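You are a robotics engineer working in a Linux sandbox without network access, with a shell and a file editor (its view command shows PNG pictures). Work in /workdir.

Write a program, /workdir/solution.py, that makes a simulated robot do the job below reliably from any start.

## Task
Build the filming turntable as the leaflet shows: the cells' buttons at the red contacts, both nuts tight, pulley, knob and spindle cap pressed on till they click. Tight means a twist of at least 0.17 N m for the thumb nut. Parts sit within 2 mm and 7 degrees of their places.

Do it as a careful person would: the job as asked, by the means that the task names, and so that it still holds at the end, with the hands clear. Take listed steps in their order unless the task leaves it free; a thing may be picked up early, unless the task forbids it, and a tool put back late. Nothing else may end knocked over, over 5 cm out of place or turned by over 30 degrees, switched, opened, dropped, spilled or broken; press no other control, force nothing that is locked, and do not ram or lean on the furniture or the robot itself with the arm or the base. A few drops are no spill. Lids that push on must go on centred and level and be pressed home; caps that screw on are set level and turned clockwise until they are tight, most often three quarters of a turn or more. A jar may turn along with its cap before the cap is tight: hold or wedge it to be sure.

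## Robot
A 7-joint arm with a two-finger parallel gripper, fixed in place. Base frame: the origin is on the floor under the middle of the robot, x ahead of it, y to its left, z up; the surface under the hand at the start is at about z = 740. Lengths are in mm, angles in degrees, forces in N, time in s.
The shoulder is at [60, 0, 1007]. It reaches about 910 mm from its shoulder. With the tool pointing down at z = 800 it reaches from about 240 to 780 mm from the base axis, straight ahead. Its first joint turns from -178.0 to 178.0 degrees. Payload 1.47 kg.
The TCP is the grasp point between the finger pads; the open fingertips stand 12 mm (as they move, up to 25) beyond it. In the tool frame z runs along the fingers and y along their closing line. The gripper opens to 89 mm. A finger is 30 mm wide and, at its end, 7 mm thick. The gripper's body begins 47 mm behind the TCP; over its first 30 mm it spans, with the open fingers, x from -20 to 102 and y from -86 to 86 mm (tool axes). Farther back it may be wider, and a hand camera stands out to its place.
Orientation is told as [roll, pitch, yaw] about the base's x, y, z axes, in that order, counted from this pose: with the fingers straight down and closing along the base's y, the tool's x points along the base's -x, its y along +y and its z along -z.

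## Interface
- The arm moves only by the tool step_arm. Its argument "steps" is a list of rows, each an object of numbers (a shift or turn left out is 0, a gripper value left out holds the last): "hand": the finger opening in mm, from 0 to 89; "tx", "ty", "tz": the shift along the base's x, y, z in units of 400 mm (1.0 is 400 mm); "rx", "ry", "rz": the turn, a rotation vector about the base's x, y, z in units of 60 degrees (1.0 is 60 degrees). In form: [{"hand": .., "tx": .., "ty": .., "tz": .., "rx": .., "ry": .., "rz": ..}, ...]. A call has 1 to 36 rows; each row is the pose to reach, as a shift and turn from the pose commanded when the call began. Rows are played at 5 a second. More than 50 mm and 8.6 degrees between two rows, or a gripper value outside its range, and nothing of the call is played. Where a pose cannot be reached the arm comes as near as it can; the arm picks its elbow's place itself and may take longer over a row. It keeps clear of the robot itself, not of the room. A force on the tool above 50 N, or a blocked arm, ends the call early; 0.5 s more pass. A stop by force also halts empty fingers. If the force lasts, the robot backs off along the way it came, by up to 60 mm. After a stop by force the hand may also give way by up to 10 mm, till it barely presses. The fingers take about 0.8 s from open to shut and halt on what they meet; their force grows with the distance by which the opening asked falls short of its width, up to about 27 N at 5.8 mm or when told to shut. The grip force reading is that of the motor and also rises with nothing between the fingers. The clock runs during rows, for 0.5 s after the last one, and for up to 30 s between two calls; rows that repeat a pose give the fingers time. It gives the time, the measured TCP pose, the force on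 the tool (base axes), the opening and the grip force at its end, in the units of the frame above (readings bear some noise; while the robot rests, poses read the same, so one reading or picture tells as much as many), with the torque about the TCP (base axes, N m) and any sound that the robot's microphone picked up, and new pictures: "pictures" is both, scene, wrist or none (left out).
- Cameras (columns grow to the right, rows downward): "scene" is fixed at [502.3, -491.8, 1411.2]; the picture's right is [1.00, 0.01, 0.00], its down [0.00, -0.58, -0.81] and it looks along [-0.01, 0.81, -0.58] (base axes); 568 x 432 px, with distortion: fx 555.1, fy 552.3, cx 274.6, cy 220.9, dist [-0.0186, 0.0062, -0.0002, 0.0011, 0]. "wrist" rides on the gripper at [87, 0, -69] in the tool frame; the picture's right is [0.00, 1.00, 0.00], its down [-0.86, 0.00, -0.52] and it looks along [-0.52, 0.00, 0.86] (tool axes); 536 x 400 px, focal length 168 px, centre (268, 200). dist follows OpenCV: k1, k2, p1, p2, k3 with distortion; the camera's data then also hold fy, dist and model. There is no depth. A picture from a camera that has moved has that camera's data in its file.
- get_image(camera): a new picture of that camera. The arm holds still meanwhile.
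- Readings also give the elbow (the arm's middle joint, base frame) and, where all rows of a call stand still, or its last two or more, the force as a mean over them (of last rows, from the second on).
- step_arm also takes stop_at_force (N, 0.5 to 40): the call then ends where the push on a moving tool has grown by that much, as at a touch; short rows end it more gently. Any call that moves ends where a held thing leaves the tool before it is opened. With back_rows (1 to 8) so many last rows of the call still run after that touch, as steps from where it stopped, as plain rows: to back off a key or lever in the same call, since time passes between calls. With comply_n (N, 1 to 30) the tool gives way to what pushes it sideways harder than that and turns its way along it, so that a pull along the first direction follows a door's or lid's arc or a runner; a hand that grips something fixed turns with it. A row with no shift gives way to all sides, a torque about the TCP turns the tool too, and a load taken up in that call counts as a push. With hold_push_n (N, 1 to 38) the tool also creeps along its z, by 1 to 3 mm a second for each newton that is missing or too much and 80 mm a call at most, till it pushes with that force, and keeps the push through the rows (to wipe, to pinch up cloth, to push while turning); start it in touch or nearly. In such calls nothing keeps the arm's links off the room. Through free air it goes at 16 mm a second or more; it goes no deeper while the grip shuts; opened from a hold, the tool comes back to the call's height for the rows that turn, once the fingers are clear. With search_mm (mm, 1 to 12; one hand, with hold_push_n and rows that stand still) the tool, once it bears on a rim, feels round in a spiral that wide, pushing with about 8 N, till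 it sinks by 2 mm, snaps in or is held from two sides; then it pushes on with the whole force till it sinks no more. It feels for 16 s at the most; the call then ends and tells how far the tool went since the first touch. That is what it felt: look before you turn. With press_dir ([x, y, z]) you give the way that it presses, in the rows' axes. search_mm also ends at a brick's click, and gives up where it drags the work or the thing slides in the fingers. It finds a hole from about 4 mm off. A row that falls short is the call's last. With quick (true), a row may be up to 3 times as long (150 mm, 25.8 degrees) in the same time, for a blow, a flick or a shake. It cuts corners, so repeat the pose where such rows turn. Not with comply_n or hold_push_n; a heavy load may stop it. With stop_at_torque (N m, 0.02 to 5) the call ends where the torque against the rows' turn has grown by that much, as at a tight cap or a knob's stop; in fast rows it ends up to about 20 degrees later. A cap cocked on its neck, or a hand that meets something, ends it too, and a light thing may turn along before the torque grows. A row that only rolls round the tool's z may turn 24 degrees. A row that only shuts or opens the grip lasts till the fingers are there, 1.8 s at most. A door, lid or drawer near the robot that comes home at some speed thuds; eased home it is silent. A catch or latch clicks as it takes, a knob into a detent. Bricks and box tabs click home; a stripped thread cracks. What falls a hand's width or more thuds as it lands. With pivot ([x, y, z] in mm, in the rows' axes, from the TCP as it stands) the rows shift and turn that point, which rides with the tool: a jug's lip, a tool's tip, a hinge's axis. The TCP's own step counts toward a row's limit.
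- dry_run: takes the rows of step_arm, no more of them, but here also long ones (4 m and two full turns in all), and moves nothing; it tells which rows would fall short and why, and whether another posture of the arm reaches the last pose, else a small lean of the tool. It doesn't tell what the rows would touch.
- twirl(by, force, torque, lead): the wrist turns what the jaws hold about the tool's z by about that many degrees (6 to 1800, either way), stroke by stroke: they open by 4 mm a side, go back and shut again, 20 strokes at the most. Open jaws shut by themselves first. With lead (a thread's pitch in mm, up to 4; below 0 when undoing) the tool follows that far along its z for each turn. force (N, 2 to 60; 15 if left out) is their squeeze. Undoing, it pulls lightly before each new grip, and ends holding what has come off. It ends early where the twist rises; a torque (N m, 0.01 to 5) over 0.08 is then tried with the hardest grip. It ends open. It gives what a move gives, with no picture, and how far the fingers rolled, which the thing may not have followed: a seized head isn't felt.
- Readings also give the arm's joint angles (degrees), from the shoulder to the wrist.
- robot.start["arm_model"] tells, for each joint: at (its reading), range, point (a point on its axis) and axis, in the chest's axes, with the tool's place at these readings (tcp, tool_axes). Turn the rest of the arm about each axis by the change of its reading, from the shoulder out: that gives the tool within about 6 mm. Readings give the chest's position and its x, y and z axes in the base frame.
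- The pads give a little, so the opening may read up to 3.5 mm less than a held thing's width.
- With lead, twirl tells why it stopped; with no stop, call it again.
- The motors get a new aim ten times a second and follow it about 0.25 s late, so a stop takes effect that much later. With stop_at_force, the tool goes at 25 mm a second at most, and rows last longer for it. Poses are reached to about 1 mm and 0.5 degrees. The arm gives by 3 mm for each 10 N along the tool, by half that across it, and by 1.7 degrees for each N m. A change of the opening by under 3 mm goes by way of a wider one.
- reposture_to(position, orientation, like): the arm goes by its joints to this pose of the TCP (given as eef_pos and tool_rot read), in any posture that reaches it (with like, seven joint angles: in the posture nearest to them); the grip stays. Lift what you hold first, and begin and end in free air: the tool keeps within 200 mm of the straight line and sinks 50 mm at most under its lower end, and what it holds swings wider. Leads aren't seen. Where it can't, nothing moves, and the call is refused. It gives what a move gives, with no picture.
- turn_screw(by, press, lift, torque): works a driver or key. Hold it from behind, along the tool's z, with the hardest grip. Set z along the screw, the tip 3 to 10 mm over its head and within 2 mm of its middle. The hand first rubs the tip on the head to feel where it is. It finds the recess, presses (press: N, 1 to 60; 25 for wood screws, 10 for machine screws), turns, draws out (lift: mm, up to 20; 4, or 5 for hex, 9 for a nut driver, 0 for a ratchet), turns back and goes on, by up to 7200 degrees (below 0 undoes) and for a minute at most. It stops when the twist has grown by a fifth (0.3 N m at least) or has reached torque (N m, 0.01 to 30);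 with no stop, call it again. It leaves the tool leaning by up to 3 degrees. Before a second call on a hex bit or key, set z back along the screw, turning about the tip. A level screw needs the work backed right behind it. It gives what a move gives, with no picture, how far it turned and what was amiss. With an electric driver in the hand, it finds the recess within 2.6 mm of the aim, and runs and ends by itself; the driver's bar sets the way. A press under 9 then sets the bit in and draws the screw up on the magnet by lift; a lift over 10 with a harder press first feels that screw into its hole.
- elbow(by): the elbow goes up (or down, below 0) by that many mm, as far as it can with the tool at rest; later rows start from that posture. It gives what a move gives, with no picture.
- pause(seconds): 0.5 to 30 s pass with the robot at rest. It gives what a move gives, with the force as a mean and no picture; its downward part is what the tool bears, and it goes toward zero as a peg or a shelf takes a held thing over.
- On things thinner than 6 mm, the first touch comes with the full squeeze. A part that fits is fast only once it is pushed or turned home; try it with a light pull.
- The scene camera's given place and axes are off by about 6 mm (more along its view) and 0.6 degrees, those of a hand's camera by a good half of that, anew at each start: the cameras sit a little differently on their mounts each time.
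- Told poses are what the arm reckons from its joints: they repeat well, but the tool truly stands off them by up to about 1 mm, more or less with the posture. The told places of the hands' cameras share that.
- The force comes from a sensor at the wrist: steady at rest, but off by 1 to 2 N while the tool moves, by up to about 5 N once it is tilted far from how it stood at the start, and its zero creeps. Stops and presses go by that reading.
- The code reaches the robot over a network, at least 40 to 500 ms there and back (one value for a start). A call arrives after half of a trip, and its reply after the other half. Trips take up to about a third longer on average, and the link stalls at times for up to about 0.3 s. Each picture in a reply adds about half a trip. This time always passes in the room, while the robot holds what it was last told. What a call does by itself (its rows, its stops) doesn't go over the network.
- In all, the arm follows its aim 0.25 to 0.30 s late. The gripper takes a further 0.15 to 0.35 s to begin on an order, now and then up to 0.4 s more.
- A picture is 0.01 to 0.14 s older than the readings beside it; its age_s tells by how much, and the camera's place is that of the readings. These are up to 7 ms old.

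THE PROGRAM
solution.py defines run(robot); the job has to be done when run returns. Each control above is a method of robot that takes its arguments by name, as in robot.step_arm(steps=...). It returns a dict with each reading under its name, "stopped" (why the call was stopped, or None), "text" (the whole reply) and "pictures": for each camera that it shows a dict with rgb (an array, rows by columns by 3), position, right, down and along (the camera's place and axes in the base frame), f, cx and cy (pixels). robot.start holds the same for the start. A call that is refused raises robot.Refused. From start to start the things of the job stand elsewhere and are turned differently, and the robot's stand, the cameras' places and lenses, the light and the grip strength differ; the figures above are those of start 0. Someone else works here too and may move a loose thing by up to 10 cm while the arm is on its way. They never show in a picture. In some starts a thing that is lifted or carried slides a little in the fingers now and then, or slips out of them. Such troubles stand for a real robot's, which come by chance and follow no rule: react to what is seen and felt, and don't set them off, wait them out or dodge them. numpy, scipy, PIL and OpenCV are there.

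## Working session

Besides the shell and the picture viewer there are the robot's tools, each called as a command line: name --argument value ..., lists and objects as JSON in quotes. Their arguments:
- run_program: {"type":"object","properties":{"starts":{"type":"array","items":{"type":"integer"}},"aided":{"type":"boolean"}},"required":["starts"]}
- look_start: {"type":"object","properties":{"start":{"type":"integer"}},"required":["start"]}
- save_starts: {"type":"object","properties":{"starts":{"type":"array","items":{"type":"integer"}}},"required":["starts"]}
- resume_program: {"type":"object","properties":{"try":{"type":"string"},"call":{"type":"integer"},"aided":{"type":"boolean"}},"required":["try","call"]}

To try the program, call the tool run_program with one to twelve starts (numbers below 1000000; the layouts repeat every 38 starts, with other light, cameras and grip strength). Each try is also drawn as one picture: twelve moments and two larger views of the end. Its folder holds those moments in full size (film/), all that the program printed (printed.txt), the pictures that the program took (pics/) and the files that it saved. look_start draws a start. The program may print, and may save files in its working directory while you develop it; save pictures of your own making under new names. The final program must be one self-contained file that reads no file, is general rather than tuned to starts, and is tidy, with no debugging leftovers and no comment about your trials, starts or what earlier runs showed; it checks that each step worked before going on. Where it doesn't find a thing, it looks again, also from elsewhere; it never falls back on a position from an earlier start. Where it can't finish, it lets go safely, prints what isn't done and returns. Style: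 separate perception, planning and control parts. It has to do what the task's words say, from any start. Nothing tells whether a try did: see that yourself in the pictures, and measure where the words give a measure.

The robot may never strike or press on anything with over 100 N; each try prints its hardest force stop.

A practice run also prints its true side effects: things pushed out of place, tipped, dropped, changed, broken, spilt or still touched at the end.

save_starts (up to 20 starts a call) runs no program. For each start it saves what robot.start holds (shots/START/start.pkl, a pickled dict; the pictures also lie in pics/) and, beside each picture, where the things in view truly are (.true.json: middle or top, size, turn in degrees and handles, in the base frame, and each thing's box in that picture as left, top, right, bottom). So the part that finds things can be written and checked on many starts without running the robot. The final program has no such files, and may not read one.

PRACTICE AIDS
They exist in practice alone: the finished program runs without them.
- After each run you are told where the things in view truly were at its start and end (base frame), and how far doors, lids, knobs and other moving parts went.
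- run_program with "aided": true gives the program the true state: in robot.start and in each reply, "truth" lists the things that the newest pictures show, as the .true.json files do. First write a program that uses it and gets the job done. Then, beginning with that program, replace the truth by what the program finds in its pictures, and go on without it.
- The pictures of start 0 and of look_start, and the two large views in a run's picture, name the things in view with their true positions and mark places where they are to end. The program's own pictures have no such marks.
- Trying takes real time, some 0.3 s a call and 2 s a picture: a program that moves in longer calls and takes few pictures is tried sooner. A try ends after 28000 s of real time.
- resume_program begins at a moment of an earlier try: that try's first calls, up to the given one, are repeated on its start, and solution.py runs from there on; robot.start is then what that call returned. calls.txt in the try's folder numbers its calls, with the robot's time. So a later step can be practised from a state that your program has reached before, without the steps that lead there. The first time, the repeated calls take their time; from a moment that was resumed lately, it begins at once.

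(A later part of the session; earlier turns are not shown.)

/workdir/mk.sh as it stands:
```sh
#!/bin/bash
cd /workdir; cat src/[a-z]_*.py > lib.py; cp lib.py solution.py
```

```bash
cd /workdir && ./mk.sh && wc -l src/*.py && cat src/a_head.py src/a_zdev.py src/b_solid.py src/c_kit.py
```

```text
   99 src/a_head.py
    8 src/a_zdev.py
   77 src/b_solid.py
  206 src/c_kit.py
  378 src/d_see.py
   61 src/e_reach.py
  251 src/f_plan.py
  106 src/g_arm.py
  614 src/h_job.py
 1800 total
"""Builds the filming turntable from its kit, in the leaflet's order.

The file has five parts: the drawings of the kit and of the hand, perception (edge models matched to the hand
camera's pictures), planning (grips, reach, clearance, paths), control (moves, touches, presses) and the job.
Lengths are in mm, angles in degrees, forces in N; poses are 4 x 4 matrices.
"""
import functools
import itertools
import re
from dataclasses import dataclass

import cv2
import numpy as np
from scipy import ndimage
from scipy.optimize import least_squares
from scipy.spatial.transform import Rotation


class Trouble(Exception):
    """A step did not work out; the message says what was seen or felt."""


# ======================================================================================================================
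# Geometry
# ======================================================================================================================

X, Y, Z = np.eye(3)


def frame(rotation=None, position=(0, 0, 0)):
    pose = np.eye(4)
    pose[:3, 3] = position
    if rotation is not None:
        pose[:3, :3] = rotation
    return pose


def shift(x=0.0, y=0.0, z=0.0):
    return frame(None, (x, y, z))


def turn(vector):
    """The pose that turns about the origin by a rotation vector in degrees."""
    return frame(Rotation.from_rotvec(np.asarray(vector, float), degrees=True).as_matrix())


def upright(x, y, z, yaw=0.0):
    return shift(x, y, z) @ turn(Z * yaw)


def moved(pose, by):
    return frame(pose[:3, :3], pose[:3, 3] + by)


def apply(pose, points):
    return np.asarray(points, float) @ pose[:3, :3].T + pose[:3, 3]


def inverse(pose):
    return frame(pose[:3, :3].T, -pose[:3, :3].T @ pose[:3, 3])


def turn_between(start, end):
    return Rotation.from_matrix(end[:3, :3] @ start[:3, :3].T).as_rotvec(degrees=True)


def norm(vector):
    return np.linalg.norm(vector, axis=-1)


def unit(vector):
    return vector / np.maximum(norm(vector), 1e-9)[..., None]


def wrap(angle):
    return (angle + 180.0) % 360.0 - 180.0


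def heading(vector):
    return np.degrees(np.arctan2(vector[..., 1], vector[..., 0]))


def direction(angle):
    angle = np.radians(angle)
    return np.stack([np.cos(angle), np.sin(angle), np.zeros_like(angle)], -1)


def yaw_of(pose):
    return heading(pose[:3, 0])


def tilt_of(pose):
    """How far the pose's z axis is from plumb, up or down."""
    return np.degrees(np.arccos(np.clip(np.abs(pose[..., 2, 2]), 0, 1)))


def apart(a, b):
    """The level distance between two poses."""
    return norm(a[:2, 3] - b[:2, 3])
import pickle  #DEV
np.set_printoptions(precision=2, suppress=True, linewidth=200)  #DEV
LOG = open('log.txt', 'a')  #DEV
def log(*a): print(*[round(float(x), 2) if isinstance(x, (float, np.floating)) else x for x in a], file=LOG, flush=True)  #DEV
def dump(b): pickle.dump(dict(table=b.bench.table, mount=b.arm.mount, base=b.bench.base.pose, fixtures=[(t.kind.name, t.pose, t.score) for t in b.bench.fixtures], loose=[(t.kind.name, t.pose, t.score) for t in b.bench.loose], filled=[[k for k, s in enumerate(SEATS) if s is f][0] for f in b.bench.filled], ground=b.bench.ground, time=b.arm.reply['time']), open('state%02d.pkl' % len(b.bench.filled), 'wb'))  #DEV
def truth_of(arm, name, pose):  #DEV
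    for t in arm.truth:  #DEV
        if name.split()[-1] in t['name'] and norm(np.array(t['centre']) - pose[:3, 3]) < 45: log('  TRUTH', t['name'], apply(inverse(pose), t['centre']), 'yaw', round(wrap(t['yaw'] - yaw_of(pose))), 'tilt', t['tilt'])  #DEV


# ======================================================================================================================
# Drawings: convex solids and their edges
# ======================================================================================================================

@dataclass
class Solid:
    """A convex body: its bounding planes (normal, offset) and samples of its edges.

    An edge sample holds its point, its tangent and the normals of the two faces that meet there.
    A solid without planes is a mere marking."""
    planes: np.ndarray
    edges: np.ndarray

    def placed(self, pose):
        normals = self.planes[:, :3] @ pose[:3, :3].T
        edges = self.edges @ pose[:3, :3].T
        edges[:, 0] += pose[:3, 3]
        return Solid(np.column_stack([normals, self.planes[:, 3] + normals @ pose[:3, 3]]), edges)

    def pierce(self, starts, ways, grow=0.0):
        """Where the lines start + t * way enter and leave the solid, as two arrays of t."""
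        room = self.planes[:, 3] + grow - starts @ self.planes[:, :3].T
        speed = ways @ self.planes[:, :3].T
        t = room / np.where(np.abs(speed) < 1e-9, 1e-9, speed)
        return np.where(speed <= -1e-9, t, -np.inf).max(-1), np.where(speed > -1e-9, t, np.inf).min(-1)


def prism(corners, low, high, spacing=2.0):
    """An upright solid over a convex outline, given anticlockwise."""
    corners = np.column_stack([corners, np.zeros(len(corners))])
    sides = np.roll(corners, -1, 0) - corners
    tangents, lengths = unit(sides), norm(sides)
    normals = np.cross(tangents, Z)
    count = max(8, round(lengths.sum() / spacing))
    along = (np.arange(count) + 0.5) * lengths.sum() / count
    side = np.searchsorted(np.cumsum(lengths), along)
    rim = corners[side] + tangents[side] * (along - np.cumsum(lengths)[side] + lengths[side])[:, None]
    up = np.tile(Z, (count, 1))
    if low == high:
        return Solid(np.zeros((0, 4)), np.stack([rim + Z * high, tangents[side], up, 0 * up], 1))
    edges = [np.stack([rim + Z * z, tangents[side], normals[side], up * way], 1) for z, way in ((low, -1), (high, 1))]
    for z in np.arange(low + spacing / 2, high, spacing):
        edges.append(np.stack([corners + Z * z, np.tile(Z, (len(corners), 1)), np.roll(normals, 1, 0), normals], 1))
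    planes = np.vstack([np.column_stack([normals, (normals * corners).sum(1)]), [0, 0, 1, high], [0, 0, -1, -low]])
    return Solid(planes, np.concatenate(edges))


def disc(radius, low, high, x=0.0, y=0.0, flats=np.inf, spacing=2.0):
    """An upright cylinder, with two flats if these are nearer to its axis than the radius."""
    count = 16 if radius < 7 else 32
    corners = direction((np.arange(count) + 0.5) * 360 / count)[:, :2] * radius * (1 + 3.3 / count ** 2)
    corners[:, 0] = np.clip(corners[:, 0], -flats, flats)
    return prism(corners + (x, y), low, high, spacing)


def ring(radius, z, x=0.0, y=0.0, flats=np.inf):
    """The rim of a hole or of a round marking."""
    return disc(radius, z, z, x, y, flats)


def block(length, width, low, high, x=0.0, y=0.0, corner=0.0, spacing=2.0):
    angles = (np.arange(4)[:, None] * 90 + (np.linspace(0, 90, 5) if corner else [45])).ravel()
    signs = np.repeat([(1, 1), (-1, 1), (-1, -1), (1, -1)], len(angles) // 4, 0)
    corners = signs * (length / 2 - corner, width / 2 - corner) + corner * direction(angles)[:, :2]
    return prism(corners + (x, y), low, high, spacing)


def hidden(solids, eye, points):
    """Which of the points lie behind one of the solids, seen from the eye."""
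    behind = np.zeros(len(points), bool)
    for solid in solids:
        if len(solid.planes):
            enter, leave = solid.pierce(eye, points - eye, -0.3)
            behind |= (enter < leave) & (enter < 1) & (leave > 0)
    return behind


# ======================================================================================================================
# Drawings: the kit and the hand
# ======================================================================================================================

# Colours as (hue, hue tolerance, saturation at which they count in full); a hue of None is any grey.
GREY, GLINT, SLATE = (None, 0, 0.45), (None, 0, 0.6), (None, 0, 0.8)
RED, ORANGE, WALNUT, WOOD = (3, 12, 0.4), (28, 12, 0.4), (30, 12, 0.3), (38, 12, 0.3)
BRASS, YELLOW, GREEN = (47, 17, 0.22), (53, 12, 0.5), (135, 25, 0.2)
TEAL, BLUE = (182, 18, 0.3), (215, 20, 0.2)


@dataclass(eq=False)
class Kind:
    """The drawing of one kind of thing. Its frame stands in the middle of its underside, z up."""
    name: str
    solids: list
    paint: list                      # (colour, points that show it)
    symmetry: int = 0                # the turn after which it looks the same; 0 for a round thing
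    rests: tuple = (0.0,)            # heights over the table at which it is looked for
    least: float = 0.33              # the lowest score at which it is believed

    def __post_init__(self):
        self.edges = np.concatenate([solid.edges for solid in self.solids])
        self.radius = norm(self.edges[:, 0, :2]).max()
        self.height = self.edges[:, 0, 2].max()

    def outline(self, eye):
        """Points and tangents of the creases and contours that an eye at this place sees."""
        points, tangents, first, second = self.edges.transpose(1, 0, 2)
        faces = ((eye - points) * first).sum(1) > 0, ((eye - points) * second).sum(1) > 0
        shown = (faces[0] != faces[1]) | (faces[0] & ((first * second).sum(1) < 0.8))
        shown[shown] = ~hidden(self.solids, eye, points[shown])
        return points[shown], tangents[shown]


class Sphere(Kind):
    def outline(self, eye):
        middle = Z * self.radius
        sight = unit(eye - middle)
        side = unit(np.cross(sight, (1.0, 0.1, 0.0)))
        spokes = direction(np.arange(24) * 15.0) @ np.array([side, np.cross(sight, side), sight])
        return middle + self.radius * spokes, np.cross(sight, spokes)


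def dots(radius, z, x=0.0, y=0.0, count=12):
    return radius * direction(np.arange(count) * 360 / count) + (x, y, z)


def patch(length, width, z, x=0.0, y=0.0):
    grid = np.stack(np.meshgrid(np.linspace(-0.5, 0.5, 5), np.linspace(-0.5, 0.5, 3), 0), -1).reshape(-1, 3)
    return grid * (length, width, 0) + (x, y, z)


PLATE = 10.0                         # height of the base plate's top
SPINDLE, IDLER_PIN, POCKET, BOARD_SEAT = (-53.0, 0.0), (-10.6, 0.0), (9.65, 0.0), (80.0, -38.0)
CUPS = [(SPINDLE[0] + a * 38.9, b * 38.9) for a in (-1, 1) for b in (-1, 1)]
STUDS = [(30.0, 34.7), (118.0, 34.7)]
BAYS = [(74.0, 20.1), (74.0, 49.4)]
STANDOFFS = [(BOARD_SEAT[0] + a * 24, BOARD_SEAT[1] + b * 13) for a, b in ((-1, 1), (1, -1), (-1, -1), (1, 1))]
ALONG_X = shift(0, 0, 9) @ turn(Y * 90)

BASE = Kind('base', [block(259, 143.5, 0, PLATE - 0.3, corner=7, spacing=6)] + [solid.placed(shift(z=PLATE)) for solid in (
    [disc(9, 0, 8, *SPINDLE), disc(3.8, 8, 56, *SPINDLE), disc(6, 0, 17, *IDLER_PIN), disc(2.3, 17, 32.5, *IDLER_PIN),
     disc(15.3, 0, 5, *POCKET, flats=12.5), ring(13.1, 5, *POCKET, flats=10.2)]
    + [solid for at in CUPS for solid in (disc(11.7, 0, 24.3, *at), ring(8.65, 24.3, *at))]
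    + [solid for at in STUDS for solid in (disc(5.6, 0, 25, *at), disc(2.6, 25, 37, *at))]
    + [disc(3.75, 0, 7.7, *at) for at in STANDOFFS] + [disc(1.3, 7.7, 14.6, *at) for at in STANDOFFS[:2]]
    + [block(1.8, 12, 0, 17.4, x, y) for x in (39.6, 108.3) for _, y in BAYS]
    + [block(6, 3, 0, 13, x, y + side) for x in (50, 98) for _, y in BAYS for side in (-10.8, 10.8)])],
    [(SLATE, patch(200, 110, PLATE))], 360)

TRAY = Kind('tray', [block(170, 200, 0, 8, spacing=4)] + [block(5.5, 26, 8, 17, x, 10) for x in (-15, 15)]
            + [block(8, 43, 8, 17, x, 68.5, spacing=8) for x in (-28, 28)]
            + [block(20, 2, 8, 13, x, y) for x in (-60, -24, 24, 60) for y in (-51, -29)]
            + [solid for x in (-60, -20, 20, 60) for solid in (disc(8.3, 8, 15, x, -80), ring(5.8, 15, x, -80))],
            [(WOOD, np.vstack([patch(150, 10, 8, y=-14), patch(150, 4, 8, y=-94)]))], 360)

LEAFLET_LEAN = turn(X * 62)
LEAFLET = Kind('leaflet', [block(420, 300, -2, 0, y=150, spacing=8).placed(LEAFLET_LEAN)],
               [(GREY, patch(20, 4, 0, y=-8))], 180)

CELL = Kind('cell', [solid.placed(ALONG_X) for solid in (disc(9, -32.3, 30.7), disc(9.05, 17, 26.7), disc(3, 30.7, 32.5))],
            [(TEAL, patch(40, 6, 17.8, x=-8)), (GREY, patch(4, 6, 17.8, x=21.5))], 360, (8.0, 0.0))
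COVER = Kind('cover', [block(106, 54, 0, 4, corner=6), ring(3.2, 4, -44), ring(3.2, 4, 44)],
             [(YELLOW, patch(70, 42, 4))], 180, (17.0, 0.0))
NUT = Kind('thumb nut', [disc(7, 0, 4), disc(12.5, 4, 12), ring(3.4, 12)], [(BRASS, dots(8.5, 12))], least=0.3)
BEARING = Kind('thrust bearing', [disc(14, 0, 9), ring(4.5, 9)], [(GREY, dots(9.5, 9))], least=0.55)
BOARD = Kind('control board',
             [block(58, 36, 0, 1.8, corner=2), ring(1.9, 1.8, -24, 13), ring(1.9, 1.8, 24, -13),
              block(17, 17, 1.8, 11.5), disc(2.9, 11.5, 22), disc(3.1, 1.8, 9, -18, 1),
              block(10.5, 10.5, 1.8, 3.3, 18.6, 7), block(10.4, 8, 1.8, 5.7, -18.5, -13.5)],
             [(GREEN, np.vstack([patch(30, 3, 1.8, 0, 14), patch(20, 2, 1.8, 8, -15)])), (BLUE, dots(1.2, 9, -18, 1)),
              (GREY, np.vstack([dots(6, 11.5), dots(2.5, 3.3, 18.6, 7)]))], 360, (0.0, 8.0))
MOTOR = Kind('motor', [prism(12.4 * direction(np.ravel(np.linspace(40, 140, 5) + [[0], [180]]))[:, :2], 0, 15.6),
                       disc(1.2, 15.6, 25)], [(GREY, dots(6, 15.6))], 180)
KNOB = Kind('knob', [disc(10.8, 0, 15)], [(RED, dots(6, 15))])
PULLEY = Kind('pulley', [disc(6, 0, 12)], [(BRASS, dots(2.5, 12))])
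DRIVE = Kind('drive wheel', [disc(28, 0, 8), ring(25, 8), disc(12, 8, 17), ring(4.5, 17)],
             [(BLUE, np.vstack([dots(20, 8), dots(8, 17)]))])
IDLER = Kind('idler wheel', [disc(14, 0, 9), ring(11.4, 9), disc(7, 9, 14), ring(3, 14)],
             [(ORANGE, np.vstack([dots(9.3, 9), dots(5, 14)]))])
BALL = Sphere('ball', [disc(5.5, 0, 16), disc(8, 4, 12)], [(GLINT, dots(1, 12))], 0, (0.0, 8.0, 13.0), 0.22)
PLATTER = Kind('platter', [disc(70, 0, 4, spacing=4), disc(17, 4, 15), ring(4.5, 15)],
               [(GREY, np.vstack([dots(45, 4), dots(10, 15)]))])
CAP = Kind('spindle cap', [disc(9, 0, 12)], [(GREY, dots(4.5, 12))], least=0.53)
RISER = Kind('riser', [disc(27, 0, 34)], [(WALNUT, dots(17, 34))])

KIT = {CELL: 2, COVER: 1, NUT: 2, BEARING: 1, BOARD: 1, MOTOR: 1, KNOB: 1, PULLEY: 1, DRIVE: 1, IDLER: 1, BALL: 4,
       PLATTER: 1, CAP: 1, RISER: 1}

OPEN = 89.0


def fingertip(width):
    """How far the fingertips stand beyond the TCP at this opening."""
    return float(np.interp(width, (4, 15, 30, 50, 70, 80, 89), (24.6, 24.9, 24.5, 22.5, 18.3, 15.4, 12.2)))


def finger_boxes(width):
    """The fingers' blades, ribs, knuckles and links as (low corner, high corner) in the tool frame."""
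    tip, pad = fingertip(width), width / 2
    one = [((-15, pad, tip - 38), (15, pad + 6.5, tip)), ((-8, pad, tip - 38), (8, pad + 11.5, tip - 12)),
           ((-16, pad, tip - 54), (16, pad + 20, tip - 38)), ((-17, pad - 4, tip - 72), (17, pad + 36, tip - 52))]
    return np.array(one + [((a[0], -b[1], a[2]), (b[0], -a[1], b[2])) for a, b in one], float)


def skin(boxes, spacing):
    """Points all over the faces of some boxes."""
    points = []
    for low, high in np.array(boxes, float):
        axes = [np.linspace(a, b, int(np.ceil((b - a) / spacing)) + 1) for a, b in zip(low, high)]
        grid = np.stack(np.meshgrid(*axes), -1).reshape(-1, 3)
        points.append(grid[((grid == low) | (grid == high)).any(1)])
    return np.concatenate(points)


def finger_points(width):
    boxes = finger_boxes(width)
    points = np.concatenate([skin(boxes[[0, 1, 4, 5]], 3.4), skin(boxes[[2, 6]], 5.5)])
    return points[points[:, 2] > fingertip(width) - 44]


def body_points(width):
    """The hand behind its fingers, the camera and the wrist, all drawn a little too large."""
    links = width / 2 + 44
    return np.concatenate([skin([((-20, -links, -80), (20, links, fingertip(width) - 52))], 14),
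                           skin([((-24, -55, -85), (107, 55, -44))], 16),
                           skin([((-62, -68, -150), (112, 68, -85)), ((-58, -58, -300), (58, 58, -150))], 35)])


@dataclass
class Hold:
    """Where the pads may close on a kind: a band up its z axis, of that width along the given directions."""
    low: float
    high: float
    width: float
    yaws: tuple = (0,)
    slide: tuple = (0, -5, 5, -9, 9)  # where along the pads the band may lie
    rolls: tuple = (0,)               # how far the closing line may slope
    least: float = 3.5                # the shortest length of the band that the pads must cover
    pitches: tuple = (0, -8, 8, -16, 16, -24, 24, -32, 32, -40, 40)


HOLDS = {
    CELL: [Hold(6.5, 11.5, 18, (0, 180), (0, -4, 4), least=3.2, pitches=(0, -4, 4, -8, 8))],
    COVER: [Hold(0, 4, 54, (0, 180), (0, -10, 10), (0, -4, 4, -7, 7, -10, 10), 2.5)],
    NUT: [Hold(4, 12, 25)],
    BEARING: [Hold(0, 9, 28)],
    BOARD: [Hold(2, 11.5, 17, (0, 90, 180, 270), (0, -4, 4)),
            Hold(12, 21, 5.8, tuple(range(0, 360, 30)), (0, -6, 6, -9.5, 9.5), least=4.5, pitches=(0, *range(8, 57, 8)))],
    MOTOR: [Hold(0, 15, 24.8), Hold(0, 15, 19.2, (90,)), Hold(0, 15, 24.8, (-30, -15, 15, 30))],
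    KNOB: [Hold(0, 14, 22)],
    PULLEY: [Hold(0, 12, 12)],
    DRIVE: [Hold(8, 17, 24), Hold(0, 8, 56)],
    IDLER: [Hold(0, 9, 28), Hold(9, 14, 14, least=3)],
    BALL: [Hold(4.5, 11.5, 16, slide=(0, -4, 4, -8, 8, -10.5, 10.5), least=6.4, pitches=(0,))],
    PLATTER: [Hold(4, 15, 34)],
    CAP: [Hold(0, 12, 18)],
    RISER: [Hold(10, 34, 54)],
}


@dataclass(eq=False)
class Seat:
    """Where a kind belongs, in the base's frame, and how far above that it can first touch something."""
    kind: Kind
    pose: np.ndarray
    entry: float


def seats(kind, places, height, entry):
    return [Seat(kind, shift(*at, PLATE + height), entry) for at in places]


# The leaflet's steps, in its order.
STEPS = [seats(CELL, BAYS, 4, 14), seats(COVER, [(74, 34.7)], 25, 12), seats(NUT, STUDS, 29, 8.8),
         seats(BEARING, [SPINDLE], 8, 48.5), seats(BOARD, [BOARD_SEAT], 8, 7), seats(MOTOR, [POCKET], 0, 4.8),
         seats(KNOB, [BOARD_SEAT], 21, 9), seats(PULLEY, [POCKET], 17, 8.5),
         seats(DRIVE, [SPINDLE], 17, 39.5), seats(IDLER, [IDLER_PIN], 17, 15.5), seats(BALL, CUPS, 18, 7),
         seats(PLATTER, [SPINDLE], 33.5, 23), seats(CAP, [SPINDLE], 49, 7.5), seats(RISER, [SPINDLE], 38.5, 23)]
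SEATS = sum(STEPS, [])
SNAPPING = (CELL, KNOB, PULLEY, CAP)
BALL_FALL = 4.0                      # the fingers do not fit into a cup, so a ball is let go this far above its seat
NUT_LEAD, NUT_TRAVEL = 1.0, 6.1      # per turn, and from the thread's start to the cover
```

```bash
cd /workdir && cat src/g_arm.py && cat tmp/lg.sh
```

```text
# ======================================================================================================================
# Control
# ======================================================================================================================

class Arm:
    """Plays poses on the robot and keeps its latest readings. `aim` is the pose that the robot was last told."""

    def __init__(self, robot):
        self.robot = robot
        self.mount = np.eye(4)
        self.sounds = []
        self.read(robot.start)
        self.aim = self.pose
        self.camera = inverse(self.pose) @ self.view().told

    def read(self, reply):
        self.reply = reply
        rotation = Rotation.from_euler('xyz', reply['tool_rot'], degrees=True).as_matrix()
        self.pose = frame(rotation @ FINGERS_DOWN[:3, :3], reply['eef_pos'])
        self.width = reply['gripper_width']
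        self.force = np.array(reply['ft_force'])
        self.torque = np.array(reply['torque'])
        self.stopped = reply['stopped']
        self.truth = reply.get('truth') or []  #DEV
        self.shots = getattr(self, 'shots', -1) + ('wrist' in (reply.get('pictures') or {}))  #DEV
        self.sounds += re.findall(r'snap|click|pop|crack', ' '.join(re.findall(r'heard:.*', reply['text'])))
        log('    ', reply['time'], 'P%d' % self.shots * ('wrist' in (reply.get('pictures') or {})), self.pose[:3, 3], 'w', self.width, 'F', self.force, 'T', self.torque, (self.stopped or '')[:70], *re.findall(r'(?im)^.*(?:heard|reach|went).*$', reply['text']))  #DEV

    def call(self, control, **arguments):
        try:
            self.read(getattr(self.robot, control)(**arguments))
        except self.robot.Refused as refusal:
            raise Trouble(f'the robot refused a move: {refusal}') from refusal

    def view(self):
        return View(self.reply['pictures']['wrist'], self.pose, self.width, self.mount)

    def rows(self, poses, hands):
        rows = []
        for pose, hand in zip(poses, hands if isinstance(hands, list) else [hands] * len(poses)):
            values = np.concatenate([(pose[:3, 3] - self.aim[:3, 3]) / 400, turn_between(self.aim, pose) / 60])
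            rows.append(dict(zip(('tx', 'ty', 'tz', 'rx', 'ry', 'rz'), values.tolist())))
            if hand is not None:
                rows[-1]['hand'] = float(np.clip(hand, 0, OPEN))
        return rows

    def play(self, poses, hands=None, **options):
        """One call of step_arm. Where it did not play out, the aim is worked out from the reading."""
        self.call('step_arm', steps=self.rows(poses, hands), **options)
        if self.stopped and "on the row's line" in self.stopped:
            path = np.array([pose for a, b in zip([self.aim] + poses, poses) for pose in line(a, b, 0.1, 0.3)])
            self.aim = path[np.argmin(norm(path[:, :3, 3] - self.pose[:3, 3]) + 50 * norm(path[:, :3, 0] - self.pose[:3, 0]))]
        elif self.stopped or 'out of reach' in self.reply['text']:
            self.aim = self.pose
        else:
            self.aim = poses[-1]

    def follow(self, poses, hand=None, look=False):
        """Plays any number of poses through free air; returns the view from the last if asked to look."""
        poses = poses + poses[-1:] * 2
        while poses:
            count = 1
            while count < min(len(poses), 36) and norm(turn_between(self.aim, poses[count])) < 160:
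                count += 1
            now, poses = poses[:count], poses[count:]
            self.play(now, hand, **({'pictures': 'wrist'} if look and not poses else {}))
            if self.stopped:
                raise Trouble('the arm was ' + self.stopped)
            miss = norm(self.pose[:3, 3] - now[-1][:3, 3])
            if miss > 25:
                raise Trouble('the arm fell short of a pose')
        if miss > 1.8:
            log('  resync', miss)  #DEV
            self.aim = self.pose
        return self.view() if look else None

    def feel(self, goal, force, step):
        """Goes straight to a pose in rows of that step, unless it is pushed back by that force; says whether it was."""
        poses = line(self.aim, goal, max(step, norm(goal[:3, 3] - self.aim[:3, 3]) / 34))
        self.play(poses + poses[-1:], stop_at_force=force)
        return bool(self.stopped)

    def rise(self, by):
        self.follow(line(self.aim, within_reach(raised(self.aim, by)), 7.0))

    def grip(self, hand, **options):
        self.play([self.aim] * 2, hand, **options)

    def search(self, force, width):
        """Feels round for the way down and pushes on, then takes the push off again."""
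        self.play([self.aim] * 5, hold_push_n=force, search_mm=width, press_dir=[0, 0, -1])
        if not self.stopped:
            self.play(line(self.aim, raised(self.aim, 0.6 * max(self.force[2], 0)), 3.0))
        self.aim = self.pose

    def unwind(self):
        """Turns the last joint away from its ends."""
        self.follow(line(self.aim, self.aim @ turn(Z * -0.3 * self.reply['joint angles'][6])))

    def raise_elbow(self):
        """Brings the elbow back over the line from the shoulder to the wrist if it has drifted aside."""
        side = direction(azimuth(apply(self.pose, -Z * WRIST_BACK)) + 90)
        if abs((self.reply['elbow'] - SHOULDER) @ side) > 70:
            self.call('elbow', by=150)
#!/bin/bash
# compact log
grep -v "^     " /workdir/runs/$1/log.txt | grep -v "found .* \[\]$" | sed -e 's/np.float64//g; s/array//g; s/  */ /g' | cut -c1-${2:-170}
```

```bash
cd /workdir && sed -n 1,330p src/h_job.py
```

```text
# ======================================================================================================================
# The job
# ======================================================================================================================

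SEARCH_ORDER = (PLATTER, RISER, DRIVE, COVER, CELL, BOARD, IDLER, KNOB, NUT, BEARING, CAP, PULLEY, MOTOR, BALL)
TABLE_GUESS = 740.0
AWKWARD = 8.5                        # a transfer that costs more is worth a detour
NO_LOAD = np.zeros((0, 3))

# Tours of the camera over the table: its height, and its places to the right of the base and beyond it.
TOURS = [(230, [(-330, -190), (-165, -190), (0, -190), (165, -190), (330, -190),
                (400, -10), (230, -10), (60, -10), (-130, -10), (-320, -10)]),
         (185, [(-400, -80), (-400, -250), (-250, -290), (-90, -260), (80, -290), (240, -260), (410, -290), (490, -130),
                (470, 40), (320, -100), (300, 70), (150, -100), (150, 50), (0, -110), (-30, 50), (-170, -110),
                (-220, 50), (-400, 70)])]


class Bench:
    """What is known of the things on the table, and the looks that keep it up to date."""

    def __init__(self, arm):
        self.arm = arm
        self.table = TABLE_GUESS
        self.base = None
        self.fixtures, self.loose, self.filled = [], [], []
        self.refuted = []            # sightings that a close look or a grip has disproved
        self.ground = NO_LOAD        # points that are known to be on the table
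        self.base_views = []         # the latest close views of the base

    def things(self, without=None):
        fitted = [Thing(seat.kind, self.base.pose @ seat.pose) for seat in self.filled]
        return [thing for thing in [self.base] + self.fixtures + fitted + self.loose if thing not in (None, without)]

    def go(self, pose, hand=None, look=False, load=NO_LOAD, extra=()):
        self.arm.raise_elbow()
        width = max(hand or 0, self.arm.width)
        return self.arm.follow(route(self.arm.aim, pose, self.things() + list(extra), self.table, width, load), hand, look)

    def hover(self, pose, least, hand=None, load=NO_LOAD):
        """Goes above a pose, by that much at least and clear of all things, and returns the view from there."""
        height = safe_height([pose], self.things(), self.table, hand or self.arm.width, load)
        return self.go(within_reach(raised(pose, max(least, height - pose[2, 3]))), hand, True, load)

    def look_at(self, place, height=135.0, extra=()):
        """Two views of a place from above; extra things are kept clear of as well."""
        things = self.things() + list(extra)
        return [self.go(viewpoint(place, things, self.table, self.arm.camera, self.arm.aim, height, side * height / 4),
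                        OPEN, True, extra=extra) for side in (-1, 1)]

    def find_base(self):
        for bearing in (40, 0, 75, -35):
            above = pose_of(430, bearing, self.table + 270, 22)
            views = [self.go(above, OPEN, True)]
            chart = Chart(views, self.table, SHOULDER + 580 * direction(bearing), 450, 3.0)
            tried = [assess(BASE, search(BASE, pose, views, (6, 6, 10, 0, 0, 3)), views) for pose in chart.places(BASE, 3)]
            base = max(tried, key=lambda thing: thing.score)
            if base.score > BASE.least:
                self.base = Thing(BASE, upright(*base.position[:2], self.table, yaw_of(base.pose)))
                return views[0]
        raise Trouble('the base is not to be seen')

    def find_base_again(self):
        self.find_base()
        for _ in range(2):
            self.base_views = self.look_at(self.base.position + Z * 30)
            self.refit_base(self.base_views)

    def set_up(self):
        """Finds the base, feels its height and calibrates the camera on it."""
        self.arm.mount[:] = np.eye(4)
        overview = self.find_base()
        distance, bearing = stance(self.base.pose)[:2]
        views = [self.go(pose_of(distance - 75, bearing, self.table + 95, twist=twist), OPEN, True)
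                 for twist in (-140, -70, 0, 70, 140)]
        self.base = calibrate(self.base.pose, views + [overview])
        if min(assess(BASE, self.base.pose, [view]).score for view in views) < 0.25:
            raise Trouble('the views of the base do not agree')
        spot = stance(self.base.pose @ shift(25, -45))
        lean = max(0.0, (spot[0] - 690) / 4)
        pads = shift(-15 * np.sign(lean), 0, fingertip(4))
        above = pose_of(*spot[:2], self.table + PLATE + 12, lean) @ inverse(pads)
        self.go(above, 4)
        if not self.arm.feel(raised(above, -30), 4, 1.0):
            raise Trouble('the base is not felt where it is seen')
        self.table = self.base.pose[2, 3] = (self.arm.pose @ pads)[2, 3] - PLATE
        self.base, self.base_views = calibrate(self.base.pose, views + [overview]), views[1:4:2]
        log('table', self.table, 'base', self.base.position, yaw_of(self.base.pose), self.base.score, 'mount', self.arm.mount[:3, 3], [round(assess(BASE, self.base.pose, [v]).score, 2) for v in views])  #DEV

    def tour(self, height, stations):
        bearing = azimuth(self.base.position)
        views = []
        for along, across in stations:
            eye = self.base.position + direction(bearing - 90) * along + direction(bearing) * across
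            pose = pose_of(max(norm((eye - SHOULDER)[:2]) - 50, 280), azimuth(eye), self.table + height - 97, 25)
            pose[2, 3] = max(pose[2, 3], safe_height([pose], self.things(), self.table, OPEN, NO_LOAD))
            views.append(self.go(within_reach(pose), OPEN, True))
        return views

    def survey(self, tour=TOURS[0]):
        """Looks over the whole table, drops the things that are gone and adds those that were not known."""
        views = self.tour(*tour)
        coarse = Chart(views, self.table, self.base.position, 560, 3.0)
        if not any(thing.kind is LEAFLET for thing in self.fixtures):
            self.fixtures += [thing for thing in [discover_leaflet(coarse, self.base)] if thing and thing.score > LEAFLET.least]
        if not any(thing.kind is TRAY for thing in self.fixtures):
            self.fixtures += discover(coarse, TRAY, 1, self.things())
        log('  fixtures', [(t.kind.name, t.position, round(t.score, 2)) for t in self.fixtures])  #DEV
        for thing in list(self.loose):
            near = nearest(views, thing.pose)
            if len(near) > 1 and locate(thing.kind, thing.pose, near, self.things(thing), self.table).score < thing.kind.least / 2:
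                log('  gone', thing.kind.name)  #DEV
                self.loose.remove(thing)
        chart = Chart(views, self.table, self.base.position, 600)
        self.look_for_missing(chart)
        sure = [thing for thing in self.things() if thing.kind in (BASE, TRAY) or thing.score > 0.6]
        self.ground = np.concatenate([self.ground] + [apply(thing.pose, thing.kind.edges[::20, 0]) for thing in sure])
        return chart

    def missing(self, kind):
        return KIT[kind] - sum(thing.kind is kind for thing in self.things())

    def look_for_missing(self, chart, kinds=SEARCH_ORDER, **options):
        for kind in kinds:
            if self.missing(kind) > 0:
                found = discover(chart, kind, self.missing(kind), self.things(), self.refuted, **options)
                self.loose += found
                log('  found', kind.name, self.missing(kind), [(t.position, round(t.score, 2), round(tilt_of(t.pose))) for t in found])  #DEV

    def look_round(self, kind, places):
        """Looks for a thing that was moved or has fallen near one of these places."""
        for place in places:
            if self.missing(kind) > 0:
                place = np.append(place[:2], self.table)
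                chart = Chart(self.look_at(place, 190.0), self.table, place, 180)
                self.look_for_missing(chart, [kind], extra_rests=(9.0,))

    def inspect(self, target):
        """Takes two close looks at a loose thing and brings it and its neighbours up to date."""
        place = apply(target.pose, Z * target.kind.height / 2)
        self.loose.remove(target)
        self.refuted.append(target)
        views = self.look_at(place, extra=[target])
        self.loose.append(self.refuted.pop())
        for thing in list(self.loose):
            if thing is target or (apart(thing.pose, target.pose) < 50 + target.kind.radius + thing.kind.radius
                                   and len(nearest(views, thing.pose)) == 2):
                seen = locate(thing.kind, thing.pose, views, self.things(thing), self.table, 6.0)
                log('  seen', thing.kind.name, seen.position, seen.position - thing.position, round(seen.score, 2), round(tilt_of(seen.pose)))  #DEV
                if seen.score > 0.8 * thing.kind.least:
                    thing.pose, thing.score = seen.pose, seen.score
                elif thing is target:
                    self.loose.remove(thing)
                    self.refuted.append(thing)
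        self.look_for_missing(Chart(views, self.table, place, 130))
        return views

    def covering_base(self, extra):
        return solids_of([thing for thing in self.things() if thing.kind in KIT] + list(extra), self.base.pose, 150)

    def shows_base(self, view, extra=()):
        """Whether a view shows the base about where it was."""
        others = self.covering_base(extra)
        pose = search(BASE, self.base.pose, [view], (3, 3, 0, 0, 0, 1.5), others, 3, 80)
        log('  shows base', np.ravel(rate(BASE, pose[None], [view], others)), pose[:3, 3] - self.base.position)  #DEV
        return rate(BASE, pose[None], [view], others)[0][0] > 0.33

    def refit_base(self, views, extra=()):
        """Follows the base, which slides a little under the work."""
        others = self.covering_base(extra)
        pose = search(BASE, self.base.pose, views, (4, 4, 0, 0, 0, 2), others, 4, 120)
        pose = fit(BASE, pose, views, (2, 2, 2, 0, 0, 1), others)
        log('  base', pose[:3, 3] - self.base.position, round(wrap(yaw_of(pose) - yaw_of(self.base.pose)), 2), np.array([assess(BASE, pose, [v], others).score for v in views]))  #DEV
        self.base.pose = upright(*pose[:2, 3], self.table, yaw_of(pose))

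    def examine(self, seat, height):
        """Looks at a seat; returns the part as seen there and how far it is from home."""
        kind = seat.kind
        part = Thing(kind, self.base.pose @ seat.pose)
        views = self.base_views = self.look_at(apply(part.pose, Z * kind.height / 2), height, [part])
        self.refit_base(views, [part])
        home = self.base.pose @ seat.pose
        others = solids_of(self.things(), home, 80)
        yaw = 3.0 * bool(kind.symmetry)
        pose = search(kind, home, views, (3, 3, 5, 0, 0, yaw), others, 5, 200)
        seen = assess(kind, fit(kind, pose, views, (2, 2, 2, 0, 0, yaw), others), views, others)
        nominal = assess(kind, home, views, others).score
        log('  examined', apply(inverse(home), seen.position), round(yaw_of(inverse(home) @ seen.pose), 1), 'score', round(seen.score, 2), 'nominal', round(nominal, 2))  #DEV
        truth_of(self.arm, kind.name, home @ shift(z=kind.height / 2))  #DEV
        return seen, 0.0 if nominal > 0.85 * seen.score else norm(seen.position - home[:3, 3])


class Builder:
    """Takes the parts to their seats, checks each and puts right what went wrong."""

    def __init__(self, robot):
        self.arm = Arm(robot)
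        self.bench = Bench(self.arm)
        self.load = None             # the thing in the hand, with its pose in the tool frame
        self.gripped = None          # that pose, the opening and the view when the fingers had just shut
        self.drawn = False           # whether the cover has been drawn in
        self.astray = None           # the kind of a part that is not accounted for, and where it was last

    # Finding

    def fetch(self, kind):
        """A loose thing of the kind that a close look confirms, and the views of it."""
        bench = self.bench
        hunts = self.hunts(kind)
        for _ in range(16):
            known = [thing for thing in bench.loose if thing.kind is kind]
            if not known:
                if not next(hunts, False):
                    break
                continue
            thing = max(known, key=lambda each: each.score)
            views = bench.inspect(thing)
            if thing in bench.loose:
                return thing, views
            log('  not there', thing.position)  #DEV
            if thing.score > thing.kind.least:
                bench.look_round(kind, [thing.position])
        raise Trouble(f'the {kind.name} is not to be found')

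    def hunts(self, kind):
        """Ever wider looks for a kind; yields after each."""
        bench = self.bench
        for thing in [thing for thing in bench.loose if tilt_of(thing.pose) > 3.5]:
            place = thing.position
            self.move_aside(thing)
            bench.look_round(kind, [place])
            yield True
        for tour in TOURS[::-1]:
            chart = bench.survey(tour)
            yield True
            for _ in range(3):
                bench.look_for_missing(chart, [kind], lenience=0.5, extra_rests=(9.0,))
                yield True
            bench.refuted.clear()

    # Taking and carrying

    def load_points(self):
        return apply(self.load.pose, self.load.kind.edges[::5, 0])

    def holding(self):
        return self.load is not None and self.arm.width > self.gripped[1] - 3

    def check_load(self):
        if not self.holding():
            raise Trouble(f'the {self.load.kind.name} has left the fingers')

    def pick(self, thing, plan, views):
        arm, bench, kind = self.arm, self.bench, thing.kind
        view = bench.hover(thing.pose @ plan.tool, 28, min(plan.width + PICK_SPARE + 14, OPEN))
        others = solids_of(bench.things(thing), thing.pose, 80)
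        before = rate(kind, thing.pose[None], views, others)[0][0]
        thing.pose = fit(kind, thing.pose, views + [view], (1, 1, 0, 0, 0, 1 * bool(kind.symmetry)), others, (1.5, 1.2))
        now = rate(kind, search(kind, thing.pose, [view], (1.5, 1.5, 0, 0, 0, 0), others, 2, 40)[None], [view], others)[0][0]
        log('  last look', round(before, 2), round(now, 2))  #DEV
        truth_of(arm, kind.name, thing.pose @ shift(z=kind.height / 2))  #DEV
        if now < min(0.2, before / 3) and len(view.outline(kind, thing.pose, others)[0]) > 10:
            raise Trouble(f'the {kind.name} is no longer where it was')
        take = thing.pose @ plan.tool
        arm.follow(line(arm.aim, within_reach(raised(take, arm.aim[2, 3] - take[2, 3])), 10.0), plan.width + PICK_SPARE)
        if arm.feel(take, 4, 2.5) and arm.pose[2, 3] > take[2, 3] + 2:
            raise Trouble(f'the fingers met something above the {kind.name}')
        arm.grip(0, pictures='wrist')
        error = (inverse(arm.pose) @ thing.pose)[:3, 3] - inverse(plan.tool)[:3, 3]
        log('  gripped', error, 'width', arm.width, plan.width)  #DEV
        bench.loose.remove(thing)
        self.astray = kind, thing.position
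        if not -2.2 < arm.width - plan.width < 1.1:
            arm.grip(plan.width + PICK_SPARE)
            raise Trouble(f'the fingers did not close on the {kind.name} as they should')
        self.load = Thing(kind, shift(*error * (1, 0, 1)) @ inverse(plan.tool))
        self.gripped = self.load.pose, arm.width, arm.view()
        arm.rise(20)
        self.check_load()

    def carry(self, goal, least):
        """Brings the load above its goal and looks how it now lies in the fingers; returns the view."""
        view = self.bench.hover(goal @ inverse(self.load.pose), least, None, self.load_points())
        self.check_load()
        held, _, before = self.gripped
        self.load.pose = slide_between(self.load.kind, held, before, view) @ held
        truth_of(self.arm, self.load.kind.name, self.arm.pose @ held @ shift(z=self.load.kind.height / 2))  #DEV
        return view

    def release(self):
        self.check_load()
        self.arm.grip(self.gripped[1] + RELEASE_SPARE + 0.5)
        self.astray, self.load = (self.load.kind, self.arm.pose[:3, 3]), None
        self.arm.rise(35)

    def put_down(self, goal):
        """Sets the load on the table."""
        kind = self.load.kind
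        self.carry(goal, 20)
        tool = goal @ inverse(self.load.pose)
        if not self.arm.feel(raised(tool, 10), 4, 4.0):
            self.arm.feel(raised(tool, -10), 3, 1.0)
        self.release()
        middle = apply(goal, Z * kind.height / 2)
        self.bench.loose.append(Thing(kind, upright(*middle[:2], self.bench.table, yaw_of(goal)), 1.0))
        self.astray = None

    def spots_for(self, kind, near):
        bench = self.bench
        return free_spots(kind, bench.things(), bench.ground, bench.table, near)[:60:12]

    def stage(self, thing, views, spots):
        """Sets a thing down on one of the spots, if there is a way to; says whether it did."""
        for spot in spots[:3] * (not self.burdens(thing)):
            plan = plan_transfer(thing, spot, self.bench.things(thing), self.bench.table, False)
            if plan:
                log('  stage', plan.cost, stance(thing.pose @ plan.tool), spot[:3, 3], inverse(plan.tool)[:3, 3], plan.width)  #DEV
                self.pick(thing, plan, views)
                self.put_down(spot @ plan.turn)
                return True
        return False

    def move_aside(self, thing, depth=2):
        """Puts a thing level on a free spot in easy reach, after clearing away what hinders that."""
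        bench = self.bench
        log('  move aside', thing.kind.name)  #DEV
        for _ in range(3):
            views = bench.inspect(thing)
            spots = self.spots_for(thing.kind, thing.position)
```

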